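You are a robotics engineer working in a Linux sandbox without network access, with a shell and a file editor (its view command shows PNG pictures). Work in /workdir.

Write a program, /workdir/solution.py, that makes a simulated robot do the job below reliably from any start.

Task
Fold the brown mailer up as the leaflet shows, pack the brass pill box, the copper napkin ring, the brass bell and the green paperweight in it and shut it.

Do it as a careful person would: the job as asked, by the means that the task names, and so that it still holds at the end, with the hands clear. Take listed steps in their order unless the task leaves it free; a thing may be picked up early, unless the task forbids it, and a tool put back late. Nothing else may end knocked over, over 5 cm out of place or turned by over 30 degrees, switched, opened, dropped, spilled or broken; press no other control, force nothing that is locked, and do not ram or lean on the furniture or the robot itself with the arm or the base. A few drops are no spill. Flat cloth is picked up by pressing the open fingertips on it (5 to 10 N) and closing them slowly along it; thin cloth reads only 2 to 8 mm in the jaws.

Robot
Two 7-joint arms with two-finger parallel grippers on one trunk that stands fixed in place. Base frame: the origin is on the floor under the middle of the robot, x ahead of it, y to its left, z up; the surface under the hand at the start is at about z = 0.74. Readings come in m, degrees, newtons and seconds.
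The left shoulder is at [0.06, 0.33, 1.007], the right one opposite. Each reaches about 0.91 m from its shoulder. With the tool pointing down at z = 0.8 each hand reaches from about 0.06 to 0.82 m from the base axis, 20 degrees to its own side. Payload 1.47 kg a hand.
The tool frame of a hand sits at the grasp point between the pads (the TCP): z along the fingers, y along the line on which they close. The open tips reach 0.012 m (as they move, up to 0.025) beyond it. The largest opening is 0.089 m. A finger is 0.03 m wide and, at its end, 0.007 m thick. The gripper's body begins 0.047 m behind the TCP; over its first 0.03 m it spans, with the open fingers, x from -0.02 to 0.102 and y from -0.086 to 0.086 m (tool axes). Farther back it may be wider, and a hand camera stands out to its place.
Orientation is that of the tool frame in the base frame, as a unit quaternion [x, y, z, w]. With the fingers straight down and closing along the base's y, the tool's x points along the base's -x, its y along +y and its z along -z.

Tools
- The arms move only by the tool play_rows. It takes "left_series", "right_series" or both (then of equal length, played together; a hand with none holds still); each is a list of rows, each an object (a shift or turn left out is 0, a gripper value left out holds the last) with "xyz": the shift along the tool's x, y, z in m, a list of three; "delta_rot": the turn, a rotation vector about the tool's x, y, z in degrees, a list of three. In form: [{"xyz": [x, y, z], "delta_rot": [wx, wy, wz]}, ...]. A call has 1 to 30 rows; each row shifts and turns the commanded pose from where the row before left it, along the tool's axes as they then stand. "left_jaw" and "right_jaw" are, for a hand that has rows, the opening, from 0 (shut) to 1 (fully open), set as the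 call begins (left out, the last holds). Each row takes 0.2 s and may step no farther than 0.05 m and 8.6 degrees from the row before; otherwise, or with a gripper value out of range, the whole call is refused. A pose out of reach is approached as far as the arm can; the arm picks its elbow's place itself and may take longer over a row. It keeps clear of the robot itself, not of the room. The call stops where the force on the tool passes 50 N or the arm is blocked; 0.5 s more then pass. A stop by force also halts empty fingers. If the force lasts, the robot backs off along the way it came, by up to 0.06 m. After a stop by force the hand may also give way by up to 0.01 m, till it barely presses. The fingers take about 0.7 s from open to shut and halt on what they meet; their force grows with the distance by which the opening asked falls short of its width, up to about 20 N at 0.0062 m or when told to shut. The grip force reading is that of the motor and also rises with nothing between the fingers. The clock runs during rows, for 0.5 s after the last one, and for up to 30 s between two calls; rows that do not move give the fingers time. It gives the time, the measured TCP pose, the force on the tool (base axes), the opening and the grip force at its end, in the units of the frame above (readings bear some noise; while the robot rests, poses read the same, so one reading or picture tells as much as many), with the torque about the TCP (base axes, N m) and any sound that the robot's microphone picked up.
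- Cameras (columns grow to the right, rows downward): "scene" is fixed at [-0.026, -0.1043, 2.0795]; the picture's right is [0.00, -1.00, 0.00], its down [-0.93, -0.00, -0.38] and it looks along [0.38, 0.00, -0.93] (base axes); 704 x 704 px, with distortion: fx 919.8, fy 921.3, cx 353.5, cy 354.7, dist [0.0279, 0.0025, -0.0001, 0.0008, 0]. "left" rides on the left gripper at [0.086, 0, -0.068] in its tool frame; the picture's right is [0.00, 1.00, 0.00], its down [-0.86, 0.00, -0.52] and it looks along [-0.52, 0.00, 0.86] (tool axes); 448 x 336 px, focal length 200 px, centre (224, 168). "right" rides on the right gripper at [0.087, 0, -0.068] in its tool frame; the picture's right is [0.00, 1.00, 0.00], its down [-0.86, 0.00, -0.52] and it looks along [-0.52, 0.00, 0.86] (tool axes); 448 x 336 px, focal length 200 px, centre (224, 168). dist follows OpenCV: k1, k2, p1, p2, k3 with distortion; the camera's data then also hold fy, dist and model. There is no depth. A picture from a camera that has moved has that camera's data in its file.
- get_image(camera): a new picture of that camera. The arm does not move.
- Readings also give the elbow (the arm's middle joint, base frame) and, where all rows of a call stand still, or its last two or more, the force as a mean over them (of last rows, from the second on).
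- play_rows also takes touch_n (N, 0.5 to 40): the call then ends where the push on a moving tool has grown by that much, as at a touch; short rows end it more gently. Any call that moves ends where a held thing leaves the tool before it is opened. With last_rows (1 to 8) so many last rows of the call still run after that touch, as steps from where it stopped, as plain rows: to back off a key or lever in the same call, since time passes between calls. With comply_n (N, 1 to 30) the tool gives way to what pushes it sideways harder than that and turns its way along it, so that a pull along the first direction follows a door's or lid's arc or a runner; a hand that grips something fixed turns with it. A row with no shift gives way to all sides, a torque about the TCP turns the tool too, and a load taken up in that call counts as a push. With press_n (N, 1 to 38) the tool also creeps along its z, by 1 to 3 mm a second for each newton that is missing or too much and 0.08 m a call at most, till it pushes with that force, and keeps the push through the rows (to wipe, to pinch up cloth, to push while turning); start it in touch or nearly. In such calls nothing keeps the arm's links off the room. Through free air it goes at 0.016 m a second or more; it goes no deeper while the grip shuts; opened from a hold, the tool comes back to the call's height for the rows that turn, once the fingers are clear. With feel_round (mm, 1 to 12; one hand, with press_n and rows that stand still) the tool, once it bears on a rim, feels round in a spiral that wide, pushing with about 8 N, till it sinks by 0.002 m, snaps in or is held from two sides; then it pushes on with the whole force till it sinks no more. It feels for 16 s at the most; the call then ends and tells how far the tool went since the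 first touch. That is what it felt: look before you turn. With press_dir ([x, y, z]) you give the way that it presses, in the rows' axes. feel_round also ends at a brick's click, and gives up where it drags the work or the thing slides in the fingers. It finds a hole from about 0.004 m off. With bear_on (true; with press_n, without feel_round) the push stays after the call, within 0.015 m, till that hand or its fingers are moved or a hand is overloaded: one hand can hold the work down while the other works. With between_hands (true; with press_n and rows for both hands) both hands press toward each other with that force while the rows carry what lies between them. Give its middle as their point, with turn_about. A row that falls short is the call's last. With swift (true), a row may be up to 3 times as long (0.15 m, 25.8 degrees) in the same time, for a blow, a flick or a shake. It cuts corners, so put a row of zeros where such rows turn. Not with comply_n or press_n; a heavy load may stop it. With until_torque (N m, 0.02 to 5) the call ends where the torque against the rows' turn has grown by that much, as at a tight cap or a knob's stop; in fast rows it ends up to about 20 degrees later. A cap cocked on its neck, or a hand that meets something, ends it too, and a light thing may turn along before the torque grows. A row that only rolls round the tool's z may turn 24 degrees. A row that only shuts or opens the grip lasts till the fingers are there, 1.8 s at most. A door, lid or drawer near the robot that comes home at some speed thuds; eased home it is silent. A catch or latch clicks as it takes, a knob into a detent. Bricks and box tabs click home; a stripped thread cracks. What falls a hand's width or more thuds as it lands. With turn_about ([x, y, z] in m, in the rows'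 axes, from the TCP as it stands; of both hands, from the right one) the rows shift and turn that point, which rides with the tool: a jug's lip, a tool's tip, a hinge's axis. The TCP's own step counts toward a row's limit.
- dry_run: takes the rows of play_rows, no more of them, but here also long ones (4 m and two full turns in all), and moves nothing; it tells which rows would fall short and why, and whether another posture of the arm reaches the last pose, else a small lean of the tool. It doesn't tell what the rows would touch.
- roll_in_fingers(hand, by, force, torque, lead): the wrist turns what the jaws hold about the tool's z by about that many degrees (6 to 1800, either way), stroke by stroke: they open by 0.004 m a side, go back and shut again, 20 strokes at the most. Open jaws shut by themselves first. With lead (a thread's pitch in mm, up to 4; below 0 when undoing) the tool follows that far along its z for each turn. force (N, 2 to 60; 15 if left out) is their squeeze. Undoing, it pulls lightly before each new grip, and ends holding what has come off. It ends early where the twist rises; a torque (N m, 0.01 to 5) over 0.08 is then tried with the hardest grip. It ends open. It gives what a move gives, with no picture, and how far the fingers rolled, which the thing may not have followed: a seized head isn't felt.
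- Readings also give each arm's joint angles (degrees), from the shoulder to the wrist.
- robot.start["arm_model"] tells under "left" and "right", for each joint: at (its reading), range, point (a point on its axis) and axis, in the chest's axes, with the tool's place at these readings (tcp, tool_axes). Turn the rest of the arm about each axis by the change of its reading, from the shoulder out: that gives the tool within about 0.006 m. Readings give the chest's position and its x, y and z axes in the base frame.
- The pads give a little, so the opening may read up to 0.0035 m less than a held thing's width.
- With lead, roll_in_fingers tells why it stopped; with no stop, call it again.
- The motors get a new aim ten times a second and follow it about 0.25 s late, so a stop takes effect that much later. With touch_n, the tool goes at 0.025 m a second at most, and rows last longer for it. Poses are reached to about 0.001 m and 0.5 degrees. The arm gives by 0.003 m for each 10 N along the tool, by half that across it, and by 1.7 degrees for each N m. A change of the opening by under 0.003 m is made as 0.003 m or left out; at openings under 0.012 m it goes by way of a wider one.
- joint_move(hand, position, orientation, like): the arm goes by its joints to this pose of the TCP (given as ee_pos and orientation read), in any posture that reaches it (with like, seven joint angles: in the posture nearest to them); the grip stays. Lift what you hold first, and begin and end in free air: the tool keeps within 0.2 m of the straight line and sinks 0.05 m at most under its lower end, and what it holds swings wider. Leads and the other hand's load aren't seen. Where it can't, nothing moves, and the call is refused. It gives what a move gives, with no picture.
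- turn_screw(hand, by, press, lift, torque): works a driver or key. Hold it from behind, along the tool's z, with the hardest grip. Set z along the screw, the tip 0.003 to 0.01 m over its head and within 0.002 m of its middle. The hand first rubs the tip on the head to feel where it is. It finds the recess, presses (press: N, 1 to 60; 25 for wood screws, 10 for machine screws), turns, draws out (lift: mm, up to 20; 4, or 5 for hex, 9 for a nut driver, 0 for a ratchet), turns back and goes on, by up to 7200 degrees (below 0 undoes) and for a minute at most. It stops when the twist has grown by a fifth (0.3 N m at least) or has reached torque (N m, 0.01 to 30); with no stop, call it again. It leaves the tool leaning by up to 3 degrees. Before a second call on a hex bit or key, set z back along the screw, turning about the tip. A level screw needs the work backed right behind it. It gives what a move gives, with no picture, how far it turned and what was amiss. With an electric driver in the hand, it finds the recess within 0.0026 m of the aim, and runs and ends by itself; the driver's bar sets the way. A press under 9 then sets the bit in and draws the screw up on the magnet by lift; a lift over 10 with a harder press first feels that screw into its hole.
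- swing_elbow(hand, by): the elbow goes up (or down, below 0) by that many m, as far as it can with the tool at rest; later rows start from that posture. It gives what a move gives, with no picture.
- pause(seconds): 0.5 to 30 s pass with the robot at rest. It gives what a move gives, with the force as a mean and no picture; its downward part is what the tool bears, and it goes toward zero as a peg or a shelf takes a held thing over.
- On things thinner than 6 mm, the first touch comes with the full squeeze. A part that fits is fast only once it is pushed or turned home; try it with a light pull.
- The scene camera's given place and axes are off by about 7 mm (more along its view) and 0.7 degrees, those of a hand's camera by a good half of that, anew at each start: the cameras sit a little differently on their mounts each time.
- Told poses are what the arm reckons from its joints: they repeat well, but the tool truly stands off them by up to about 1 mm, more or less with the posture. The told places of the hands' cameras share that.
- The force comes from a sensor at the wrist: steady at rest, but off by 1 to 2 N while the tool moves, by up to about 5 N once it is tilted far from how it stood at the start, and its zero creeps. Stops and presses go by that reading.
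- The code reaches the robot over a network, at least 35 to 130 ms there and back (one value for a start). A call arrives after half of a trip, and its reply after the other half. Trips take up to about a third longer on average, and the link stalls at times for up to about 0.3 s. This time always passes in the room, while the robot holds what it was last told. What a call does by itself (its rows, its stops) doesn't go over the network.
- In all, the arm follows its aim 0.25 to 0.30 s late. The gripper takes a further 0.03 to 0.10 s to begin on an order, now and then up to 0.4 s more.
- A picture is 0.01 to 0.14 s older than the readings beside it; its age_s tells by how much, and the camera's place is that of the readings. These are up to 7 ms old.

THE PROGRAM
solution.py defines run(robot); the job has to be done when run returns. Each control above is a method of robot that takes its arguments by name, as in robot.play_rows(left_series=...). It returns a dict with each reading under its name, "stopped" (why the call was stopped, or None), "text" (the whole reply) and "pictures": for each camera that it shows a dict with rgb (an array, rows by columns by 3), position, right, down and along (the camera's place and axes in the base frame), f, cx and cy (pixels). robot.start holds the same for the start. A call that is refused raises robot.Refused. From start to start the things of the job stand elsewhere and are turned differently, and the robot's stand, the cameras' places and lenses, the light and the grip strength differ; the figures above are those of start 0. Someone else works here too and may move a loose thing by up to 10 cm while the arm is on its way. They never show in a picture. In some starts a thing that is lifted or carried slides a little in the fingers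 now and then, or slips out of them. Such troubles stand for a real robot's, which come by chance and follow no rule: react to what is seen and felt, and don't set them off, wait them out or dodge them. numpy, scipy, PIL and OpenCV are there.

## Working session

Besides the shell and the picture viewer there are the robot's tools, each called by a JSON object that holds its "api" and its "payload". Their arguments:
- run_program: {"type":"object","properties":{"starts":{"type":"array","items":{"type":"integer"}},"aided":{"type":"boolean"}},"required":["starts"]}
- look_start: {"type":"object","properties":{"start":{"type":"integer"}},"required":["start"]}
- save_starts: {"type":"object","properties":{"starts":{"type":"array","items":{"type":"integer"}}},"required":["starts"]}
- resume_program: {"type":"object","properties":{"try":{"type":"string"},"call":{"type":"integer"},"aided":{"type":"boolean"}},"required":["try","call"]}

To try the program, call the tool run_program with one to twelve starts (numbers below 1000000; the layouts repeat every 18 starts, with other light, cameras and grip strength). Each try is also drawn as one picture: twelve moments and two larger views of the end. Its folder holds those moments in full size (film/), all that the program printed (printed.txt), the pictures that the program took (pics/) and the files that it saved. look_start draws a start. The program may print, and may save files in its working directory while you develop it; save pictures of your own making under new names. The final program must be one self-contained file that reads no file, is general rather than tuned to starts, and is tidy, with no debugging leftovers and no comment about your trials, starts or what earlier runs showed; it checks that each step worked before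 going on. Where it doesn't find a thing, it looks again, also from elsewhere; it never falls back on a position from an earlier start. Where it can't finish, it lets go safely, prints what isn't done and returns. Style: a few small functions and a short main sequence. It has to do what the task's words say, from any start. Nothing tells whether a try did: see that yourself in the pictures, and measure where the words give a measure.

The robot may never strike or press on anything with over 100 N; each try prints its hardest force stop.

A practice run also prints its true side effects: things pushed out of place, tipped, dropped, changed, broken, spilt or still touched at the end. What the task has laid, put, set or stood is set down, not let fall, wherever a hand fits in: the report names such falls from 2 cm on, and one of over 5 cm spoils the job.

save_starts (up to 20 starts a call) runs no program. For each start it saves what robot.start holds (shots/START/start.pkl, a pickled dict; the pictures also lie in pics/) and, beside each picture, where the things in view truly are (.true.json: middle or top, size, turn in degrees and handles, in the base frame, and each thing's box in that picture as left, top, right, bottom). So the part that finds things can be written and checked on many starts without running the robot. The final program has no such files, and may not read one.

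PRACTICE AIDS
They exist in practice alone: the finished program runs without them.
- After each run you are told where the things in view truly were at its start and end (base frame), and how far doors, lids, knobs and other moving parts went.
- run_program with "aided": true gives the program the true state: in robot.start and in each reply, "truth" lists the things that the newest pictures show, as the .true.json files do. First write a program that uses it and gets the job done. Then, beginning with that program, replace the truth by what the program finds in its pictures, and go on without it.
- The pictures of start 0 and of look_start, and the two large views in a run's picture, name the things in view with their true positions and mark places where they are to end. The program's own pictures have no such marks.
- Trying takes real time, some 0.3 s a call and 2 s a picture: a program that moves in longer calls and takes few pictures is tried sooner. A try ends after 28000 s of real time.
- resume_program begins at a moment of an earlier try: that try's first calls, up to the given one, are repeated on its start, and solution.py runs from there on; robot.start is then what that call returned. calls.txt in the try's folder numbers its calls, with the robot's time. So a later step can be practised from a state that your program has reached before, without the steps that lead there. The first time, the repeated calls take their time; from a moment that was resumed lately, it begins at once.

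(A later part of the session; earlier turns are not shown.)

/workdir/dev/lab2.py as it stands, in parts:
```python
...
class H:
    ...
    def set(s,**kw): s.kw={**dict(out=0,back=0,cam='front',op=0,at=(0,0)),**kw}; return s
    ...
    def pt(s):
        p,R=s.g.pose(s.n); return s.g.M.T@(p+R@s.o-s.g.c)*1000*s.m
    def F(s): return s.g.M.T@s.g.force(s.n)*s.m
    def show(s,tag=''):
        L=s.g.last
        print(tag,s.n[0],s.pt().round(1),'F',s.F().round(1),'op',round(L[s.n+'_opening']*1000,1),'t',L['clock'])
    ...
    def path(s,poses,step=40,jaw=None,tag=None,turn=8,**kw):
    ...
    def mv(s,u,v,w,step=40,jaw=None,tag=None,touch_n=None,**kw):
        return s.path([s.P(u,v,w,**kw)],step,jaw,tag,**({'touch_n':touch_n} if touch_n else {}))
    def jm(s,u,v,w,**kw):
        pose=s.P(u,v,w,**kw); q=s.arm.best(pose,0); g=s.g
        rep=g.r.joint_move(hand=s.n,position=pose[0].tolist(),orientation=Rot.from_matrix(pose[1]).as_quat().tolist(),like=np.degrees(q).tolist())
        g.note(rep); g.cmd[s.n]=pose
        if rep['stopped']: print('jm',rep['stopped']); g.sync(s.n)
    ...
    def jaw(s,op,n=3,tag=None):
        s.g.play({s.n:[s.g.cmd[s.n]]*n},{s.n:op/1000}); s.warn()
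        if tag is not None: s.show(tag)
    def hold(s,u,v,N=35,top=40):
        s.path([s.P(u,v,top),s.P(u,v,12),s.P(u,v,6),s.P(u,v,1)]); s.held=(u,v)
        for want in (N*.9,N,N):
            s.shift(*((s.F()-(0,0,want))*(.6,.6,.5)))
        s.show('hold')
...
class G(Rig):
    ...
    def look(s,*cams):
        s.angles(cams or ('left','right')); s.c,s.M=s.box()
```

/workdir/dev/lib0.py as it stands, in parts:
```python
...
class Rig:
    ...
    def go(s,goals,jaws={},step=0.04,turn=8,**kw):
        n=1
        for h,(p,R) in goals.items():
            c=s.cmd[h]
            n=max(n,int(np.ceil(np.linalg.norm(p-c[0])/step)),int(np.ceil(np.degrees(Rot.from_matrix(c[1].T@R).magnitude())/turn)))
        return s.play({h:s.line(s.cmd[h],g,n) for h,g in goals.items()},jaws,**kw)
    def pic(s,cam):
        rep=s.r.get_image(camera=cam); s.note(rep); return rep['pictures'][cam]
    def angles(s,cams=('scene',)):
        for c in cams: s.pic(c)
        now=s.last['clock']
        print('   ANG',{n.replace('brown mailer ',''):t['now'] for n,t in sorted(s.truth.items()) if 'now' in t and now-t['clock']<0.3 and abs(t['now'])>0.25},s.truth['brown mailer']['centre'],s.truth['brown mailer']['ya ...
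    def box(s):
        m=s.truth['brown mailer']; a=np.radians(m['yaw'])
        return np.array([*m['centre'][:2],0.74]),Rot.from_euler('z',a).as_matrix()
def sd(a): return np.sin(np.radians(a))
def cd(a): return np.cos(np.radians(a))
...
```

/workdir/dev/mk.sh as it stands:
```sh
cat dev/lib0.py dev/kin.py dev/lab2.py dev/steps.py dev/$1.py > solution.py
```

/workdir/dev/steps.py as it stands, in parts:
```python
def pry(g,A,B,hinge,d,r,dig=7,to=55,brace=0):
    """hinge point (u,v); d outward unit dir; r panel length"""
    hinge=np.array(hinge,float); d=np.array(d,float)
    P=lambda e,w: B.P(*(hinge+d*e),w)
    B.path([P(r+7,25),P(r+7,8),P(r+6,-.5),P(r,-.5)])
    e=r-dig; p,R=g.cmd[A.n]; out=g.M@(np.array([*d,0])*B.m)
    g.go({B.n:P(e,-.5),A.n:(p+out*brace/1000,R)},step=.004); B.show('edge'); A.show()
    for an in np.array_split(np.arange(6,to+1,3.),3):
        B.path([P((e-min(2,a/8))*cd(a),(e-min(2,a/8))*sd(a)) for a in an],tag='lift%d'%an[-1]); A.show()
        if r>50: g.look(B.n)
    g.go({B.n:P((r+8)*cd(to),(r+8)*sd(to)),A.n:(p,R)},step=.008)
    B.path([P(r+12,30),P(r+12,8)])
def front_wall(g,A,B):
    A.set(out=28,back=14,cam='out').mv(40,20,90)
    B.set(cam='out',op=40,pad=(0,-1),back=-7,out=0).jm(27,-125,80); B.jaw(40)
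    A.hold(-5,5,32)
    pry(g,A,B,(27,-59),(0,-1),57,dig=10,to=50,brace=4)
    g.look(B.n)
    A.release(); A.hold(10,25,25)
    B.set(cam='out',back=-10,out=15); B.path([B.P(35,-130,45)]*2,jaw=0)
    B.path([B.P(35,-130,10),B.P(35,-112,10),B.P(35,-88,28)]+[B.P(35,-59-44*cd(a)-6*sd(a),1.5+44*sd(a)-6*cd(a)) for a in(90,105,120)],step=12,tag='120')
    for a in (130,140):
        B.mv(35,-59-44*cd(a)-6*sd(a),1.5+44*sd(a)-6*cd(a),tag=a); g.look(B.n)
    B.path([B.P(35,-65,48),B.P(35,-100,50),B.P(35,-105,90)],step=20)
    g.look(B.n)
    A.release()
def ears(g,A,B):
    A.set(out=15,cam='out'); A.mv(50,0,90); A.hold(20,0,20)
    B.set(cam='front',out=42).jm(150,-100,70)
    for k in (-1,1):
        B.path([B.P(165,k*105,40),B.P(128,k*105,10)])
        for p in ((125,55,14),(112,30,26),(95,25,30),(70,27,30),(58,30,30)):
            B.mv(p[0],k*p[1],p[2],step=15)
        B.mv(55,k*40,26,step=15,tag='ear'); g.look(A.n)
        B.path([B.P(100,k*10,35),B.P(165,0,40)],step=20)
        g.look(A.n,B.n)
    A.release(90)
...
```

```bash
cd /workdir; cat > dev/e14.py <<'EOF'
def trial(g,B,tag,dig,follow,u=27,**kw):
    B.set(**kw); op=kw.get('op',0); w0=-.5
    P=lambda e,w,**k: B.P(u,-59-e,w,**k); r=57
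    B.path([P(r+9,12)]*3,jaw=op)
    B.path([P(r+7,8),P(r+6,w0)],tag='table')
    e=r-dig; B.path([P(e,w0)],step=6); f0=B.F(); p0=B.pt()
    print(tag,dig,w0,f0.round(1),p0[1:].round(1))
    for a in (10,18,20,22,24,26,28,30,32,34):
        B.path([P((e-1)*cd(a),(e-1)*sd(a),back=kw['back']+follow*(a-6))])
        B.g.pic(B.n); t=g.truth['brown mailer front wall']
        print('  %.1f %.1f (%.1f %.1f)'%(*B.F()[1:],*B.pt()[1:]),t['now'],t['centre'],g.truth['brown mailer']['centre'],g.last['left_opening'])
        if abs(B.F()[1])<1: break
    B.path([P(r+8,30)]); B.path([P(r+8,12)])
    g.pic(B.n); g.c,g.M=g.box()
def run(robot):
    g=G(robot); A,B=g.R,g.L; g.look('left','right')
    A.set(out=28,back=14,cam='out').mv(40,20,90)
    B.set(cam='out',op=40,pad=(0,-1),back=-7,out=0).jm(27,-125,80); B.jaw(40)
    A.hold(5,15,34)
    trial(g,B,'pad',9,0,cam='out',op=40,pad=(0,-1),back=-7)
    trial(g,B,'follow',9,.7,cam='out',op=40,pad=(0,-1),back=-6)
EOF
sh dev/mk.sh e14
```

```text
(no output)
```

{"api": "resume_program", "payload": {"try": "023_start17", "call": 37, "aided": true}}

```text
start 17: the program ran to its end; ended at 97 s after 61 calls; force stops 0; side effects: order box is still touched; picture: runs/029_start17/film.png
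truly, at the start (base frame, m): brown mailer middle [0.475, -0.036, 0.741], turned -85.0 degrees; brass pill box middle [0.407, 0.306, 0.751], turned 72.0 degrees; brown mailer inside top [0.479, -0.036, 0.743], turned -85.0 degrees; copper napkin ring middle [0.607, 0.298, 0.753], turned 92.0 degrees; brass bell middle [0.394, -0.298, 0.756], turned -61.0 degrees; green paperweight middle [0.634, -0.183, 0.749], turned 23.0 degrees; brown mailer left inner wall middle [0.459, 0.15, 0.741], turned to 0.0 degrees (shut 90.0, open 0.0); brown mailer left wall top middle [0.461, 0.118, 0.741], turned to 0.0 degrees (shut 90.0, open 0.0); brown mailer left outer wall middle [0.464, 0.086, 0.741], turned to -0.0 degrees (shut 90.0, open 0.0); brown mailer left back ear middle [0.551, 0.087, 0.741], turned to 0.0 degrees (shut 90.0, open 0.0); brown mailer left front ear middle [0.378, 0.072, 0.741], turned to -0.0 degrees (shut 90.0, open 0.0); brown mailer right front ear middle [0.398, -0.16, 0.741], turned to -0.0 degrees (shut 90.0, open 0.0); brown mailer right wall top middle [0.488, -0.191, 0.741], turned to 0.0 degrees (shut 90.0, open 0.0); brown mailer right inner wall middle [0.491, -0.222, 0.741], turned to 0.0 degrees (shut 90.0, open 0.0); brown mailer right outer wall middle [0.485, -0.159, 0.741], turned to -0.0 degrees (shut 90.0, open 0.0); brown mailer left lid wing middle [0.641, 0.082, 0.741], turned to 0.0 degrees (shut 90.0, open 0.0)
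truly, at the end (base frame, m): brown mailer middle [0.483, -0.051, 0.741], turned -89.0 degrees; brass pill box middle [0.407, 0.306, 0.751], turned 72.0 degrees; brown mailer inside top [0.487, -0.051, 0.743], turned -89.0 degrees; copper napkin ring middle [0.607, 0.298, 0.753], turned 92.0 degrees; brown mailer front wall middle [0.396, -0.052, 0.746], turned to 9.9 degrees (shut 90.0, open 0.0); brown mailer back wall middle [0.557, -0.05, 0.767], turned to 59.6 degrees (shut 90.0, open 0.0); brown mailer left front ear middle [0.395, 0.064, 0.746], turned to 0.6 degrees (shut 90.0, open 0.0); brown mailer right outer wall middle [0.484, -0.173, 0.742], turned to 0.2 degrees (shut 90.0, open 0.0); brown mailer right back ear middle [0.557, -0.166, 0.765], turned to -0.2 degrees (shut 90.0, open 0.0); brown mailer lid middle [0.6, -0.05, 0.841], turned to -0.2 degrees (shut 90.0, open 0.0); brown mailer left outer wall middle [0.482, 0.072, 0.742], turned to 0.1 degrees (shut 90.0, open 0.0); brown mailer left back ear middle [0.555, 0.066, 0.765], turned to -0.1 degrees (shut 90.0, open 0.0); brown mailer right front ear middle [0.398, -0.168, 0.746], turned to 0.4 degrees (shut 90.0, open 0.0); brown mailer right lid wing middle [0.602, -0.153, 0.842], turned to 0.5 degrees (shut 90.0, open 0.0); brown mailer left lid wing middle [0.594, 0.052, 0.846], turned to 20.7 degrees (shut 90.0, open 0.0); brown mailer left wall top middle [0.481, 0.104, 0.742], turned to 0.0 degrees (shut 90.0, open 0.0)
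truly, parts that move: brown mailer left inner wall turns from 90 (shut) to 0 (open) degrees: 0 at the start, 0 to 0 on the way, 0 at the end; brown mailer left wall top turns from 90 (shut) to 0 (open) degrees: 0 at the start, 0 to 0 on the way, 0 at the end; brown mailer left outer wall turns from 90 (shut) to 0 (open) degrees: -0 at the start, -0 to 0.2 on the way, 0.1 at the end; brown mailer left back ear turns from 90 (shut) to 0 (open) degrees: 0 at the start, -0.1 to 0 on the way, -0.1 at the end; brown mailer left front ear turns from 90 (shut) to 0 (open) degrees: -0 at the start, -0 to 0.6 on the way, 0.6 at the end; brown mailer right front ear turns from 90 (shut) to 0 (open) degrees: -0 at the start, -0 to 0.4 on the way, 0.4 at the end; brown mailer right wall top turns from 90 (shut) to 0 (open) degrees: 0 at the start, 0 to 0 on the way, 0 at the end; brown mailer right inner wall turns from 90 (shut) to 0 (open) degrees: 0 at the start, 0 to 0 on the way, 0 at the end
   ANG {'back wall': 60.6, 'front wall': 1.3, 'left front ear': 0.6, 'left lid wing': 20.7, 'right front ear': 0.4} [0.477, -0.051, 0.741] -88.0 0
hold r [ 4.  15.8  9.7] F [-0.4 -0.5 33.1] op 0.0 t 69.1
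table l [  26.9 -121.8    1.1] F [0.5 0.  2.7] op 40.0 t 71.5
pad 9 -0.5 [  2.  -10.    5.4] [-113.5    0.7]
  -10.3 -1.0 (-113.0 5.3) 5.6 [0.392, -0.053, 0.744] [0.479, -0.05, 0.741] 0.042
  -10.7 -1.3 (-111.2 11.2) 11.0 [0.393, -0.053, 0.747] [0.48, -0.05, 0.741] 0.042
  -11.0 -1.3 (-110.9 12.5) 12.5 [0.393, -0.053, 0.748] [0.48, -0.05, 0.741] 0.042
  -11.4 -1.7 (-110.5 14.0) 14.0 [0.393, -0.053, 0.748] [0.48, -0.05, 0.741] 0.042
  -11.1 -1.7 (-110.0 15.4) 15.4 [0.393, -0.053, 0.749] [0.48, -0.05, 0.741] 0.042
  -10.9 -1.4 (-109.5 17.3) 17.6 [0.394, -0.052, 0.75] [0.48, -0.05, 0.741] 0.042
  -11.3 -0.7 (-108.5 19.4) 19.3 [0.394, -0.052, 0.751] [0.48, -0.05, 0.741] 0.042
  -12.0 -0.1 (-108.0 21.1) 21.2 [0.394, -0.052, 0.752] [0.48, -0.05, 0.741] 0.042
  -12.8 0.3 (-107.5 22.0) 22.3 [0.395, -0.052, 0.752] [0.48, -0.05, 0.741] 0.0423
  -13.3 0.9 (-106.8 23.3) 23.9 [0.395, -0.052, 0.753] [0.48, -0.05, 0.741] 0.0423
table l [  27.3 -121.8    1.2] F [0.4 0.  1.9] op 40.0 t 84.9
follow 9 -0.5 [  1.5 -12.6   6.7] [-114.7    0.6]
  -11.1 0.9 (-113.0 5.5) 9.7 [0.395, -0.052, 0.746] [0.482, -0.051, 0.741] 0.0412
  -9.9 0.7 (-111.4 12.3) 16.5 [0.396, -0.052, 0.75] [0.483, -0.051, 0.741] 0.0409
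  -10.3 0.5 (-110.6 14.4) 18.6 [0.397, -0.052, 0.751] [0.483, -0.051, 0.741] 0.0409
  -11.3 0.4 (-110.5 14.8) 19.3 [0.397, -0.052, 0.751] [0.483, -0.051, 0.741] 0.0412
  -10.8 0.5 (-110.0 16.7) 21.1 [0.397, -0.052, 0.752] [0.483, -0.051, 0.741] 0.0409
  -11.1 0.5 (-109.7 18.4) 22.8 [0.397, -0.052, 0.753] [0.483, -0.051, 0.741] 0.0409
  -11.5 1.3 (-108.9 19.8) 24.4 [0.398, -0.052, 0.753] [0.483, -0.051, 0.741] 0.0412
  -11.7 1.2 (-108.4 21.1) 25.8 [0.398, -0.052, 0.754] [0.483, -0.051, 0.741] 0.0412
  -11.7 1.6 (-107.7 23.5) 27.9 [0.398, -0.052, 0.755] [0.483, -0.051, 0.741] 0.0412
  -12.4 2.9 (-107.0 24.0) 29.0 [0.399, -0.052, 0.755] [0.483, -0.051, 0.741] 0.0415
```

```bash
cd /workdir; python3 - <<'EOF'
s=open('dev/steps.py').read()
a=s.index('def pry'); b=s.index('def front_wall')
s=s[:a]+'''def pry(g,A,B,hinge,d,r,dig=7,to=55,brace=0):
    """hinge point (u,v); d outward unit dir; r panel length"""
    hinge=np.array(hinge,float); d=np.array(d,float)
    P=lambda e,w: B.P(*(hinge+d*e),w)
    for rate in (4,4,2,1,.5):
        B.path([P(r+7,25),P(r+7,8),P(r+6,-.5),P(r,-.5)])
        e=r-dig; p,R=g.cmd[A.n]; out=g.M@(np.array([*d,0])*B.m)
        g.go({B.n:P(e,-.5),A.n:(p+out*brace/1000,R)},step=.004); B.show('edge')
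        B.path([P((e-min(2,a/8))*cd(a),(e-min(2,a/8))*sd(a)) for a in [*np.arange(6,34,rate),*np.arange(34,to+1,5)]],tag='lift')
        ok=np.linalg.norm(B.F())>3.5
        g.go({B.n:P((r+8)*cd(to),(r+8)*sd(to)),A.n:(p,R)},step=.008)
        B.path([P(r+12,30),P(r+12,8)])
        g.look(B.n)
        if ok: return
'''+s[b:]
open('dev/steps.py','w').write(s)
EOF
sh dev/mk.sh e13
```

```text
(no output)
```

{"api": "resume_program", "payload": {"try": "023_start17", "call": 37, "aided": true}}

```text
start 17: the program ran to its end; ended at 124 s after 59 calls; force stops 2, the hardest at 58 N; side effects: none; picture: runs/030_start17/film.png
truly, at the start (base frame, m): brown mailer middle [0.475, -0.036, 0.741], turned -85.0 degrees; brass pill box middle [0.407, 0.306, 0.751], turned 72.0 degrees; brown mailer inside top [0.479, -0.036, 0.743], turned -85.0 degrees; copper napkin ring middle [0.607, 0.298, 0.753], turned 92.0 degrees; brass bell middle [0.394, -0.298, 0.756], turned -61.0 degrees; green paperweight middle [0.634, -0.183, 0.749], turned 23.0 degrees; brown mailer left inner wall middle [0.459, 0.15, 0.741], turned to 0.0 degrees (shut 90.0, open 0.0); brown mailer left wall top middle [0.461, 0.118, 0.741], turned to 0.0 degrees (shut 90.0, open 0.0); brown mailer left outer wall middle [0.464, 0.086, 0.741], turned to -0.0 degrees (shut 90.0, open 0.0); brown mailer left back ear middle [0.551, 0.087, 0.741], turned to 0.0 degrees (shut 90.0, open 0.0); brown mailer left front ear middle [0.378, 0.072, 0.741], turned to -0.0 degrees (shut 90.0, open 0.0); brown mailer right front ear middle [0.398, -0.16, 0.741], turned to -0.0 degrees (shut 90.0, open 0.0); brown mailer right wall top middle [0.488, -0.191, 0.741], turned to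 0.0 degrees (shut 90.0, open 0.0); brown mailer right inner wall middle [0.491, -0.222, 0.741], turned to 0.0 degrees (shut 90.0, open 0.0); brown mailer right outer wall middle [0.485, -0.159, 0.741], turned to -0.0 degrees (shut 90.0, open 0.0); brown mailer left lid wing middle [0.641, 0.082, 0.741], turned to 0.0 degrees (shut 90.0, open 0.0)
truly, at the end (base frame, m): brown mailer middle [0.571, -0.115, 0.741], turned -127.0 degrees; brass pill box middle [0.407, 0.306, 0.751], turned 72.0 degrees; brown mailer inside top [0.574, -0.118, 0.743], turned -127.0 degrees; copper napkin ring middle [0.607, 0.298, 0.753], turned 92.0 degrees; brass bell middle [0.394, -0.298, 0.756], turned -61.0 degrees; green paperweight middle [0.633, -0.263, 0.749], turned 26.0 degrees; brown mailer left outer wall middle [0.645, -0.018, 0.742], turned to 0.0 degrees (shut 90.0, open 0.0); brown mailer left wall top middle [0.664, 0.008, 0.742], turned to -0.0 degrees (shut 90.0, open 0.0); brown mailer left back ear middle [0.701, -0.068, 0.764], turned to -0.1 degrees (shut 90.0, open 0.0); brown mailer left inner wall middle [0.684, 0.033, 0.742], turned to -0.0 degrees (shut 90.0, open 0.0); brown mailer left front ear middle [0.578, 0.025, 0.761], turned to 10.4 degrees (shut 90.0, open 0.0); brown mailer lid middle [0.672, -0.192, 0.835], turned to -0.5 degrees (shut 90.0, open 0.0); brown mailer left lid wing middle [0.729, -0.107, 0.841], turned to 20.4 degrees (shut 90.0, open 0.0); brown mailer back wall middle [0.631, -0.161, 0.765], turned to 54.5 degrees (shut 90.0, open 0.0); brown mailer right lid wing middle [0.61, -0.275, 0.836], turned to 0.5 degrees (shut 90.0, open 0.0); brown mailer front wall middle [0.505, -0.065, 0.758], turned to 34.5 degrees (shut 90.0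, open 0.0)
truly, parts that move: brown mailer left inner wall turns from 90 (shut) to 0 (open) degrees: 0 at the start, 0 to 0 on the way, -0 at the end; brown mailer left wall top turns from 90 (shut) to 0 (open) degrees: 0 at the start, 0 to 0 on the way, -0 at the end; brown mailer left outer wall turns from 90 (shut) to 0 (open) degrees: -0 at the start, -0 to 0.2 on the way, 0 at the end; brown mailer left back ear turns from 90 (shut) to 0 (open) degrees: 0 at the start, -0.1 to 0 on the way, -0.1 at the end; brown mailer left front ear turns from 90 (shut) to 0 (open) degrees: -0 at the start, -1.1 to 25.5 on the way, 10.4 at the end; brown mailer right front ear turns from 90 (shut) to 0 (open) degrees: -0 at the start, -0 to 0.4 on the way, 0.4 at the end; brown mailer right wall top turns from 90 (shut) to 0 (open) degrees: 0 at the start, 0 to 0 on the way, 0 at the end; brown mailer right inner wall turns from 90 (shut) to 0 (open) degrees: 0 at the start, 0 to 0 on the way, 0 at the end
.6 -0.5] op 0.0 t 88.6
   ANG {'back wall': 55.7, 'front wall': 61.8, 'left front ear': 0.6, 'lid': -0.4, 'right front ear': 0.4} [0.523, -0.057, 0.742] -95.0 1
140 l [ 35.  -29.1  35.3] F [ 0.1 -0.2  0.3] op 0.0 t 89.6
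   ANG {'back wall': 54.9, 'front wall': 32.2, 'left front ear': 0.6, 'right back ear': 1.3, 'right front ear': 0.4} [0.571, -0.099, 0.741] -128.0 0
   ANG {'back wall': 54.8, 'front wall': 31.4, 'left front ear': 0.6, 'right back ear': 1.3, 'right front ear': 0.4} [0.571, -0.1, 0.741] -128.0 0
hold r [14.2 14.   7.1] F [ 3.6 -1.9 17.7] op 0.0 t 100.4
ear l [ 55.2 -40.3  25.9] F [0.  0.2 0.2] op 0.0 t 111.6
   ANG {'back wall': 54.5, 'front wall': 34.6, 'left front ear': 10.4, 'right back ear': 1.3, 'right front ear': 0.4} [0.573, -0.115, 0.741] -127.0 0
     ! left hand out of reach, approached as far as the arm can: row 6 (row 6: the arm is stretched; short by 0.018 m and 0.0 degrees)
   ANG {'back wall': 54.5, 'front wall': 34.6, 'left front ear': 10.4, 'right back ear': 1.3, 'right front ear': 0.4} [0.573, -0.115, 0.741] -127.0 0
     ! left hand out of reach, approached as far as the arm can: row 1 (row 1: the arm is stretched; short by 0.039 m and 0.0 degrees)
     ! left hand out of reach, approached as far as the arm can: row 1 (row 1: the arm is stretched; short by 0.013 m and 0.0 degrees)
     ! left hand out of reach, approached as far as the arm can: row 1 (row 1: the arm is stretched; short by 0.014 m and 0.0 degrees)
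     ! left hand out of reach, approached as far as the arm can: row 1 (row 1: the arm is stretched; short by 0.01 m and 0.0 degrees)
     ! left hand out of reach, approached as far as the arm can: row 2 (row 2: the arm is stretched; short by 0.008 m and 0.0 degrees)
     ! left hand out of reach, approached as far as the arm can: row 2 (row 2: the arm is stretched; short by 0.011 m and 0.0 degrees)
     ! left hand out of reach, approached as far as the arm can: row 1 (row 1: the arm is stretched; short by 0.006 m and 0.0 degrees)
ear l [92.3 10.3 32.5] F [ 0.1  0.2 -0.2] op 0.0 t 120.2
   ANG {'back wall': 54.5, 'front wall': 34.6, 'left front ear': 10.4, 'left lid wing': 20.4, 'right back ear': 1.3} [0.573, -0.115, 0.741] -127.0 0
     ! left hand out of reach, approached as far as the arm can: row 1 (row 1: the arm is stretched; short by 0.006 m and 1.0 degrees)
   ANG {'back wall': 54.5, 'front wall': 34.6, 'left front ear': 10.4, 'left lid wing': 20.4, 'right back ear': 1.3} [0.573, -0.115, 0.741] -127.0 0
```

```bash
cd /workdir; cat runs/030*/printed.txt | head -8
```

```text
   ANG {'back wall': 60.6, 'front wall': 1.3, 'left front ear': 0.6, 'left lid wing': 20.7, 'right front ear': 0.4} [0.477, -0.051, 0.741] -88.0 0
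hold r [-5.6  5.3  9.5] F [ 0.1 -0.7 29.5] op 0.0 t 69.1
edge l [  26.5 -114.2    0.8] F [  2.1 -11.9   6.4] op 42.3 t 71.8
lift l [  26.8 -100.6   33.9] F [  3.7 -18.1   7.5] op 43.5 t 75.2
   ANG {'back wall': 60.1, 'front wall': 14.1, 'left front ear': 0.6, 'right front ear': 0.4} [0.48, -0.051, 0.741] -89.0 0
   ANG {'back wall': 60.1, 'front wall': 14.1, 'left front ear': 0.6, 'right front ear': 0.4} [0.48, -0.051, 0.741] -89.0 0
hold r [10.3 25.9  9.6] F [ 0.8 -1.3 23.9] op 0.0 t 83.1
   stopped: stopped in row 13 (left hand): the force on the tool passed its limit at 58 N (the reading
```

```bash
cd /workdir; python3 - <<'EOF'
s=open('dev/steps.py').read()
s=s.replace("dig=10,to=50,brace=4","dig=10,to=60,brace=4")
s=s.replace("P((e-min(2,a/8))*cd(a),(e-min(2,a/8))*sd(a))","P((e+k(a))*cd(a),(e+k(a))*sd(a))").replace("    for rate in","    k=lambda a: np.interp(a,(0,16,34,60),(0,-1,0,4))\n    for rate in")
s=s.replace("[B.P(35,-130,10),B.P(35,-112,10),B.P(35,-88,28)]","[B.P(35,-135,5)]+[B.P(35,-59-57*cd(a)-5,max(5,57*sd(a)-9)) for a in (14,22,30,40,50)]")
open('dev/steps.py','w').write(s)
s=open('dev/lib0.py').read()
s=s.replace("                m=re.search(r'row (\\d+)',rep['stopped'])","                if 'passed its limit' in rep['stopped']: raise SystemError('force')\n                m=re.search(r'row (\\d+)',rep['stopped'])")
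open('dev/lib0.py','w').write(s)
EOF
cat > dev/mk.sh <<'EOF'
cat dev/lib0.py dev/kin.py dev/lab2.py dev/steps.py dev/$1.py > solution.py
cat >> solution.py <<'E2'
_run=run
def run(robot):
    try: _run(robot)
    except SystemError as e: print('ABORT',e)
E2
EOF
sh dev/mk.sh e13
```

```text
(no output)
```

{"api": "resume_program", "payload": {"try": "023_start17", "call": 37, "aided": true}}

```text
start 17: the program ran to its end; ended at 123 s after 59 calls; force stops 0; side effects: none; picture: runs/031_start17/film.png
truly, at the start (base frame, m): brown mailer middle [0.475, -0.036, 0.741], turned -85.0 degrees; brass pill box middle [0.407, 0.306, 0.751], turned 72.0 degrees; brown mailer inside top [0.479, -0.036, 0.743], turned -85.0 degrees; copper napkin ring middle [0.607, 0.298, 0.753], turned 92.0 degrees; brass bell middle [0.394, -0.298, 0.756], turned -61.0 degrees; green paperweight middle [0.634, -0.183, 0.749], turned 23.0 degrees; brown mailer left inner wall middle [0.459, 0.15, 0.741], turned to 0.0 degrees (shut 90.0, open 0.0); brown mailer left wall top middle [0.461, 0.118, 0.741], turned to 0.0 degrees (shut 90.0, open 0.0); brown mailer left outer wall middle [0.464, 0.086, 0.741], turned to -0.0 degrees (shut 90.0, open 0.0); brown mailer left back ear middle [0.551, 0.087, 0.741], turned to 0.0 degrees (shut 90.0, open 0.0); brown mailer left front ear middle [0.378, 0.072, 0.741], turned to -0.0 degrees (shut 90.0, open 0.0); brown mailer right front ear middle [0.398, -0.16, 0.741], turned to -0.0 degrees (shut 90.0, open 0.0); brown mailer right wall top middle [0.488, -0.191, 0.741], turned to 0.0 degrees (shut 90.0, open 0.0); brown mailer right inner wall middle [0.491, -0.222, 0.741], turned to 0.0 degrees (shut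 90.0, open 0.0); brown mailer right outer wall middle [0.485, -0.159, 0.741], turned to -0.0 degrees (shut 90.0, open 0.0); brown mailer left lid wing middle [0.641, 0.082, 0.741], turned to 0.0 degrees (shut 90.0, open 0.0)
truly, at the end (base frame, m): brown mailer middle [0.481, -0.05, 0.741], turned -88.0 degrees; brass pill box middle [0.407, 0.306, 0.751], turned 72.0 degrees; brown mailer inside top [0.485, -0.05, 0.743], turned -88.0 degrees; copper napkin ring middle [0.607, 0.298, 0.753], turned 92.0 degrees; brass bell middle [0.394, -0.298, 0.756], turned -61.0 degrees; green paperweight middle [0.634, -0.183, 0.749], turned 23.0 degrees; brown mailer left inner wall middle [0.474, 0.137, 0.742], turned to 0.0 degrees (shut 90.0, open 0.0); brown mailer left wall top middle [0.475, 0.105, 0.742], turned to 0.0 degrees (shut 90.0, open 0.0); brown mailer left outer wall middle [0.476, 0.072, 0.742], turned to 0.0 degrees (shut 90.0, open 0.0); brown mailer left front ear middle [0.426, 0.042, 0.779], turned to 80.7 degrees (shut 90.0, open 0.0); brown mailer left back ear middle [0.534, 0.045, 0.779], turned to 82.4 degrees (shut 90.0, open 0.0); brown mailer front wall middle [0.407, -0.052, 0.766], turned to 58.9 degrees (shut 90.0, open 0.0); brown mailer back wall middle [0.558, -0.047, 0.764], turned to 50.7 degrees (shut 90.0, open 0.0); brown mailer lid middle [0.613, -0.046, 0.831], turned to -0.0 degrees (shut 90.0, open 0.0); brown mailer right front ear middle [0.411, -0.168, 0.765], turned to -1.2 degrees (shut 90.0, open 0.0); brown mailer right outer wall middle [0.485, -0.172, 0.742], turned to 0.0 degrees (shut 90.0, open 0.0)
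truly, parts that move: brown mailer left inner wall turns from 90 (shut) to 0 (open) degrees: 0 at the start, 0 to 0 on the way, 0 at the end; brown mailer left wall top turns from 90 (shut) to 0 (open) degrees: 0 at the start, 0 to 0 on the way, 0 at the end; brown mailer left outer wall turns from 90 (shut) to 0 (open) degrees: -0 at the start, -0 to 0.2 on the way, 0 at the end; brown mailer left back ear turns from 90 (shut) to 0 (open) degrees: 0 at the start, -0.1 to 155.2 on the way, 82.4 at the end; brown mailer left front ear turns from 90 (shut) to 0 (open) degrees: -0 at the start, -2.1 to 158.6 on the way, 80.7 at the end; brown mailer right front ear turns from 90 (shut) to 0 (open) degrees: -0 at the start, -2.1 to 0.4 on the way, -1.2 at the end; brown mailer right wall top turns from 90 (shut) to 0 (open) degrees: 0 at the start, 0 to 0 on the way, 0 at the end; brown mailer right inner wall turns from 90 (shut) to 0 (open) degrees: 0 at the start, 0 to 0 on the way, 0 at the end
   ANG {'back wall': 60.6, 'front wall': 1.3, 'left front ear': 0.6, 'left lid wing': 20.7, 'right front ear': 0.4} [0.477, -0.051, 0.741] -88.0 0
hold r [-5.6  5.5  9.6] F [-1.  -0.9 29. ] op 0.0 t 69.1
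edge l [  26.5 -113.4    0.7] F [  2.2 -12.3   6.6] op 42.3 t 71.9
lift l [ 26.6 -92.4  45. ] F [  3.6 -12.1   8.2] op 42.3 t 75.1
   ANG {'back wall': 60.2, 'front wall': 19.0, 'left front ear': 0.6, 'right front ear': 0.4} [0.479, -0.05, 0.741] -88.0 0
   ANG {'back wall': 60.2, 'front wall': 19.0, 'left front ear': 0.6, 'right front ear': 0.4} [0.479, -0.05, 0.741] -88.0 0
hold r [ 9.9 26.2  9.3] F [ 0.6 -0.9 23.8] op 0.0 t 82.7
120 l [ 34.9 -45.6  42. ] F [ 0.5 -3.9  0.2] op 0.0 t 87.7
130 l [ 34.9 -39.1  38.9] F [ 0.1 -4.1  0.1] op 0.0 t 88.5
   ANG {'back wall': 56.6, 'front wall': 126.6, 'left front ear': 0.6, 'right front ear': 0.4} [0.48, -0.05, 0.741] -88.0 0
140 l [ 34.9 -33.9  34.1] F [ 0.5 -6.3  2.6] op 0.0 t 89.3
   ANG {'back wall': 56.6, 'front wall': 135.7, 'left front ear': -2.1, 'right front ear': -2.1} [0.48, -0.05, 0.741] -88.0 0
   ANG {'back wall': 56.6, 'front wall': 68.2, 'left front ear': -1.2, 'right front ear': -1.2, 'right lid wing': 0.5} [0.48, -0.05, 0.741] -88.0 0
hold r [19.9  1.   6.9] F [-0.5 -1.3 19.6] op 0.0 t 98.0
ear l [ 55.  -39.9  26. ] F [-0.   1.  -0.1] op 0.0 t 107.4
   ANG {'back wall': 56.6, 'front wall': 59.4, 'left front ear': 158.6, 'right front ear': -1.2} [0.481, -0.05, 0.741] -88.0 0
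   ANG {'back wall': 56.6, 'front wall': 58.9, 'left front ear': 80.8, 'right front ear': -1.2} [0.481, -0.05, 0.741] -88.0 0
ear l [54.4 40.2 26.2] F [ 0.4 -0.3  0. ] op 0.0 t 119.1
   ANG {'back wall': 50.7, 'front wall': 58.9, 'left back ear': 155.2, 'left front ear': 80.8, 'left lid wing': 20.7, 'right front ear': -1.2} [0.481, -0.05, 0.741] -88.0 0
   ANG {'back wall': 50.7, 'front wall': 58.9, 'left back ear': 82.4, 'left front ear': 80.7, 'right front ear': -1.2} [0.481, -0.05, 0.741] -88.0 0
```

```bash
cd /workdir; cat >> dev/steps.py <<'EOF'
def side_up(g,A,B):
    A.set(out=15,cam='out'); A.mv(40,0,90)
    B.set(cam='front',op=40,pad=(1,0),out=7).jm(225,0,70); B.jaw(40)
    A.hold(20,0,30)
    pry(g,A,B,(155,0),(1,0),58.5,dig=8,to=55,brace=2)
    B.set(cam='front',out=30); B.path([B.P(235,0,30)]*2,jaw=0)
    B.path([B.P(230,0,5)]+[B.P(93+r*cd(a),0,r*sd(a)) for a,r in ((2,122),(10,112),(20,105))],step=12,tag=20); g.look(A.n)
    for a,r in ((40,98),(60,95),(80,95),(100,95)):
        B.mv(93+r*cd(a),0,r*sd(a),step=12,tag=a); g.look(A.n)
def side_roll(g,A,B):
    B.mv(60,0,85,out=10,step=10,tag='a'); g.look(A.n)
    B.mv(50,0,66,out=0,step=10,tag='b'); g.look(A.n)
    B.set(cam='front',pad=(-1,0))
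    for op,w in ((15,64),(30,62),(48,60),(42,40),(34,15),(24,10),(16,10),(8,10)):
        B.path([B.P(50 if w>59 else 96-op,0,w,op=op)],step=8,jaw=op,tag=op); g.look(A.n)
    B.jaw(30); g.look(A.n,B.n)
EOF
cat > dev/e13.py <<'EOF'
def run(robot):
    g=G(robot); g.look('left','right')
    g.L.mv(170,0,120); g.R.mv(170,0,120); g.L.set(out=15,cam='out').jm(120,0,130)
    ears(g,g.L,g.R)
    side_up(g,g.L,g.R)
    side_roll(g,g.L,g.R)
EOF
python3 - <<'EOF'
s=open('/workdir/dev/lib0.py').read()
s=s.replace("print('   ANG',{n.replace('brown mailer ',''):t['now'] for n,t in sorted(s.truth.items()) if 'now' in t and now-t['clock']<0.3 and abs(t['now'])>0.25},","print('   ANG',' '.join('%s=%.0f'%(''.join(x[0] for x in n.split()[2:]),t['now']) for n,t in sorted(s.truth.items()) if 'now' in t and now-t['clock']<0.3 and abs(t['now'])>1.5),")
open('/workdir/dev/lib0.py','w').write(s)
s=open('/workdir/dev/steps.py').read()
s=s.replace("B.set(cam='front',out=42).jm(150,-100,70)","B.set(cam='front',out=42).jm(170,-100,90)")
open('/workdir/dev/steps.py','w').write(s)
EOF
sh dev/mk.sh e13; tail -1 runs/031*/calls.txt
```

```text
96 123.2 s play_rows
```

{"api": "resume_program", "payload": {"try": "031_start17", "call": 96, "aided": true}}

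```text
start 17: the program ran to its end; ended at 199 s after 71 calls; force stops 1, the hardest at 62 N; side effects: order box is still touched; order box right inner is still touched; picture: runs/032_start17/film.png
truly, at the start (base frame, m): brown mailer middle [0.475, -0.036, 0.741], turned -85.0 degrees; brass pill box middle [0.407, 0.306, 0.751], turned 72.0 degrees; brown mailer inside top [0.479, -0.036, 0.743], turned -85.0 degrees; copper napkin ring middle [0.607, 0.298, 0.753], turned 92.0 degrees; brass bell middle [0.394, -0.298, 0.756], turned -61.0 degrees; green paperweight middle [0.634, -0.183, 0.749], turned 23.0 degrees; brown mailer left inner wall middle [0.459, 0.15, 0.741], turned to 0.0 degrees (shut 90.0, open 0.0); brown mailer left wall top middle [0.461, 0.118, 0.741], turned to 0.0 degrees (shut 90.0, open 0.0); brown mailer left outer wall middle [0.464, 0.086, 0.741], turned to -0.0 degrees (shut 90.0, open 0.0); brown mailer left back ear middle [0.551, 0.087, 0.741], turned to 0.0 degrees (shut 90.0, open 0.0); brown mailer left front ear middle [0.378, 0.072, 0.741], turned to -0.0 degrees (shut 90.0, open 0.0); brown mailer right front ear middle [0.398, -0.16, 0.741], turned to -0.0 degrees (shut 90.0, open 0.0); brown mailer right wall top middle [0.488, -0.191, 0.741], turned to 0.0 degrees (shut 90.0, open 0.0); brown mailer right inner wall middle [0.491, -0.222, 0.741], turned to 0.0 degrees (shut 90.0, open 0.0); brown mailer right outer wall middle [0.485, -0.159, 0.741], turned to -0.0 degrees (shut 90.0, open 0.0); brown mailer left lid wing middle [0.641, 0.082, 0.741], turned to 0.0 degrees (shut 90.0, open 0.0)
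truly, at the end (base frame, m): brown mailer middle [0.482, -0.051, 0.741], turned -88.0 degrees; brass pill box middle [0.407, 0.306, 0.751], turned 72.0 degrees; brown mailer inside top [0.486, -0.05, 0.743], turned -88.0 degrees; copper napkin ring middle [0.607, 0.298, 0.753], turned 92.0 degrees; brass bell middle [0.394, -0.298, 0.756], turned -61.0 degrees; green paperweight middle [0.631, -0.262, 0.749], turned 25.0 degrees; brown mailer right wall top middle [0.485, -0.129, 0.801], turned to 12.1 degrees (shut 90.0, open 0.0); brown mailer right inner wall middle [0.484, -0.099, 0.801], turned to 70.9 degrees (shut 90.0, open 0.0); brown mailer right outer wall middle [0.485, -0.137, 0.77], turned to 103.1 degrees (shut 90.0, open 0.0); brown mailer right back ear middle [0.539, -0.126, 0.777], turned to 118.6 degrees (shut 90.0, open 0.0); brown mailer right front ear middle [0.431, -0.13, 0.777], turned to 118.7 degrees (shut 90.0, open 0.0); brown mailer back wall middle [0.557, -0.048, 0.766], turned to 58.2 degrees (shut 90.0, open 0.0); brown mailer front wall middle [0.408, -0.053, 0.766], turned to 58.0 degrees (shut 90.0, open 0.0); brown mailer left back ear middle [0.53, 0.045, 0.779], turned to 82.3 degrees (shut 90.0, open 0.0); brown mailer left front ear middle [0.427, 0.042, 0.779], turned to 80.7 degrees (shut 90.0, open 0.0); brown mailer left outer wall middle [0.478, 0.072, 0.742], turned to 0.0 degrees (shut 90.0, open 0.0)
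truly, parts that move: brown mailer left inner wall turns from 90 (shut) to 0 (open) degrees: 0 at the start, 0 to 0 on the way, 0 at the end; brown mailer left wall top turns from 90 (shut) to 0 (open) degrees: 0 at the start, 0 to 0 on the way, 0 at the end; brown mailer left outer wall turns from 90 (shut) to 0 (open) degrees: -0 at the start, -0 to 0.2 on the way, 0 at the end; brown mailer left back ear turns from 90 (shut) to 0 (open) degrees: 0 at the start, -0.1 to 155.2 on the way, 82.3 at the end; brown mailer left front ear turns from 90 (shut) to 0 (open) degrees: -0 at the start, -2.1 to 158.6 on the way, 80.7 at the end; brown mailer right front ear turns from 90 (shut) to 0 (open) degrees: -0 at the start, -2.1 to 158 on the way, 118.7 at the end; brown mailer right wall top turns from 90 (shut) to 0 (open) degrees: 0 at the start, -1.5 to 13.5 on the way, 12.1 at the end; brown mailer right inner wall turns from 90 (shut) to 0 (open) degrees: 0 at the start, 0 to 70.9 on the way, 70.9 at the end
54.8 -40.1  26. ] F [-0.3  0.4  0. ] op 0.0 t 147.9
   ANG bw=51 fw=59 lbe=82 lfe=81 rfe=158 [0.481, -0.05, 0.741] -88.0 0
   ANG bw=51 fw=59 lbe=82 lfe=81 rfe=80 [0.481, -0.05, 0.741] -88.0 0
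ear r [54.9 40.2 26.5] F [ 0.1 -1.   0.3] op 0.0 t 158.7
   ANG bw=51 fw=59 lbe=82 lfe=81 rbe=155 rfe=80 [0.481, -0.05, 0.741] -88.0 0
   ANG bw=51 fw=59 lbe=82 lfe=81 rbe=82 rfe=80 [0.481, -0.05, 0.741] -88.0 0
hold l [19.2  1.3  6.7] F [ 0.7 -2.6 29.6] op 0.0 t 171.9
edge r [212.2   0.7   0.8] F [ 9.8 -1.   3. ] op 42.0 t 174.5
lift r [191.1   0.7  45.7] F [ 7.2 -1.7  6.3] op 41.5 t 177.5
   ANG bw=51 fw=59 lbe=82 lfe=81 rbe=82 rfe=80 riw=14 [0.481, -0.05, 0.741] -88.0 0
20 r [195.7   0.4  37.7] F [ 5.8 -2.8  4.7] op 0.0 t 183.5
   ANG bw=51 fw=59 lbe=82 lfe=81 rbe=82 rfe=80 riw=42 rwt=10 [0.481, -0.05, 0.741] -88.0 0
40 r [169.1   0.1  63.1] F [ 1.4  0.4 -0.3] op 0.0 t 184.7
   ANG bw=51 fw=59 lbe=82 lfe=81 rbe=82 rfe=80 riw=54 row=14 rwt=14 [0.481, -0.05, 0.741] -88.0 0
60 r [140.7  -0.1  82.8] F [ 1.1 -0.   0.2] op 0.0 t 186.0
   ANG bw=51 fw=59 lbe=82 lfe=81 rbe=82 rfe=80 riw=56 row=34 rwt=13 [0.481, -0.05, 0.741] -88.0 0
80 r [109.4   0.3  93. ] F [ 0.6 -1.3  1.5] op 0.0 t 188.0
   ANG bw=51 fw=59 lbe=82 lfe=81 rbe=82 rfe=80 riw=56 row=55 rwt=11 [0.481, -0.05, 0.741] -88.0 0
100 r [76.4 -0.  93.4] F [ 0.4 -0.1  0.9] op 0.0 t 189.3
   ANG bw=51 fw=59 lbe=82 lfe=81 rbe=82 rfe=82 riw=54 row=76 rwt=11 [0.481, -0.05, 0.741] -88.0 0
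a r [59.7  0.4 85.3] F [-0.4 -0.8  2.5] op 0.0 t 190.7
   ANG bw=51 fw=59 lbe=82 lfe=81 rbe=92 rfe=88 riw=60 row=87 rwt=8 [0.481, -0.05, 0.741] -88.0 0
b r [49.4  2.6 73.4] F [ 1.  -2.2 15.2] op 0.0 t 192.2
   ANG bw=53 fw=59 lbe=82 lfe=81 rbe=108 rfe=108 riw=62 row=99 rwt=8 [0.481, -0.05, 0.741] -88.0 0
15 r [49.1  2.8 69.9] F [ 0.5 -1.7 12.6] op 15.1 t 193.5
   ANG bw=54 fw=59 lbe=82 lfe=81 rbe=110 rfe=111 riw=65 row=101 rwt=9 [0.481, -0.05, 0.741] -88.0 0
30 r [48.3  2.4 67.5] F [-0.8 -0.7 11.4] op 30.7 t 194.9
   ANG bw=55 fw=58 lbe=82 lfe=81 rbe=112 rfe=114 riw=67 row=102 rwt=9 [0.481, -0.05, 0.741] -88.0 0
48 r [46.9  2.8 65.6] F [-3.1 -0.1 10.3] op 48.7 t 196.0
   ANG bw=56 fw=58 lbe=82 lfe=81 rbe=115 rfe=118 riw=68 row=103 rwt=9 [0.481, -0.05, 0.741] -88.0 0
42 r [44.9  2.7 60.1] F [ -5.6 -11.8  39.9] op 46.1 t 197.8
   ANG bw=58 fw=57 lbe=82 lfe=81 rbe=119 rfe=124 riw=70 row=105 rwt=11 [0.481, -0.05, 0.741] -88.0 0
   stopped: stopped in row 2 (right hand): the force on the tool passed its limit at 62 N (the reading
ABORT force
```

```bash
cd /workdir; awk '$2>176 && $2<184' runs/032*/calls.txt | tr '\n' ';'
cat >> dev/steps.py <<'EOF'
def ear_clamp(g,A):
    A.set(cam='out',op=88,out=5,back=-2)
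    A.path([A.P(40,0,100,op=0),A.P(97,0,100,op=0)]); A.path([A.P(97,0,80)]*2,jaw=88)
    A.mv(97,0,62,step=6,tag='touch')
    for op,w in ((76,58),(64,55),(52,51),(42,48),(32,44),(24,40)):
        t=(88-op)/64
        A.path([A.P(97,3*t,w,op=op,back=-2-7*t)],jaw=op,tag=op); g.angles(['left','right'])
def side_up2(g,A,B):
    B.set(cam='front',out=30); B.path([B.P(235,0,30)]*2,jaw=0)
    B.path([B.P(230,0,5)]+[B.P(93+r*cd(a),0,r*sd(a)) for a,r in ((2,122),(10,114),(20,108),(40,98),(60,95),(80,95),(100,95))],step=12,tag=100); g.look(B.n)
EOF
python3 - <<'EOF'
s=open('/workdir/dev/steps.py').read()
a=s.index('def side_roll'); b=s.index('def ear_clamp')
s=s[:a]+s[a:b].replace("g.look(A.n)","g.look(A.n,B.n)")+s[b:]
open('/workdir/dev/steps.py','w').write(s)
EOF
cat > dev/e13.py <<'EOF'
def run(robot):
    g=G(robot); g.look('left','right')
    g.L.set(cam='out',out=15); g.L.mv(20,0,40)
    ear_clamp(g,g.L)
    side_up2(g,g.L,g.R)
    side_roll(g,g.L,g.R)
EOF
sh dev/mk.sh e13
```

```text
140 177.5 s play_rows;141 178.5 s play_rows;142 179.7 s play_rows;143 179.7 s get_image;144 181.1 s play_rows;145 183.5 s play_rows;146 183.5 s get_image;
```

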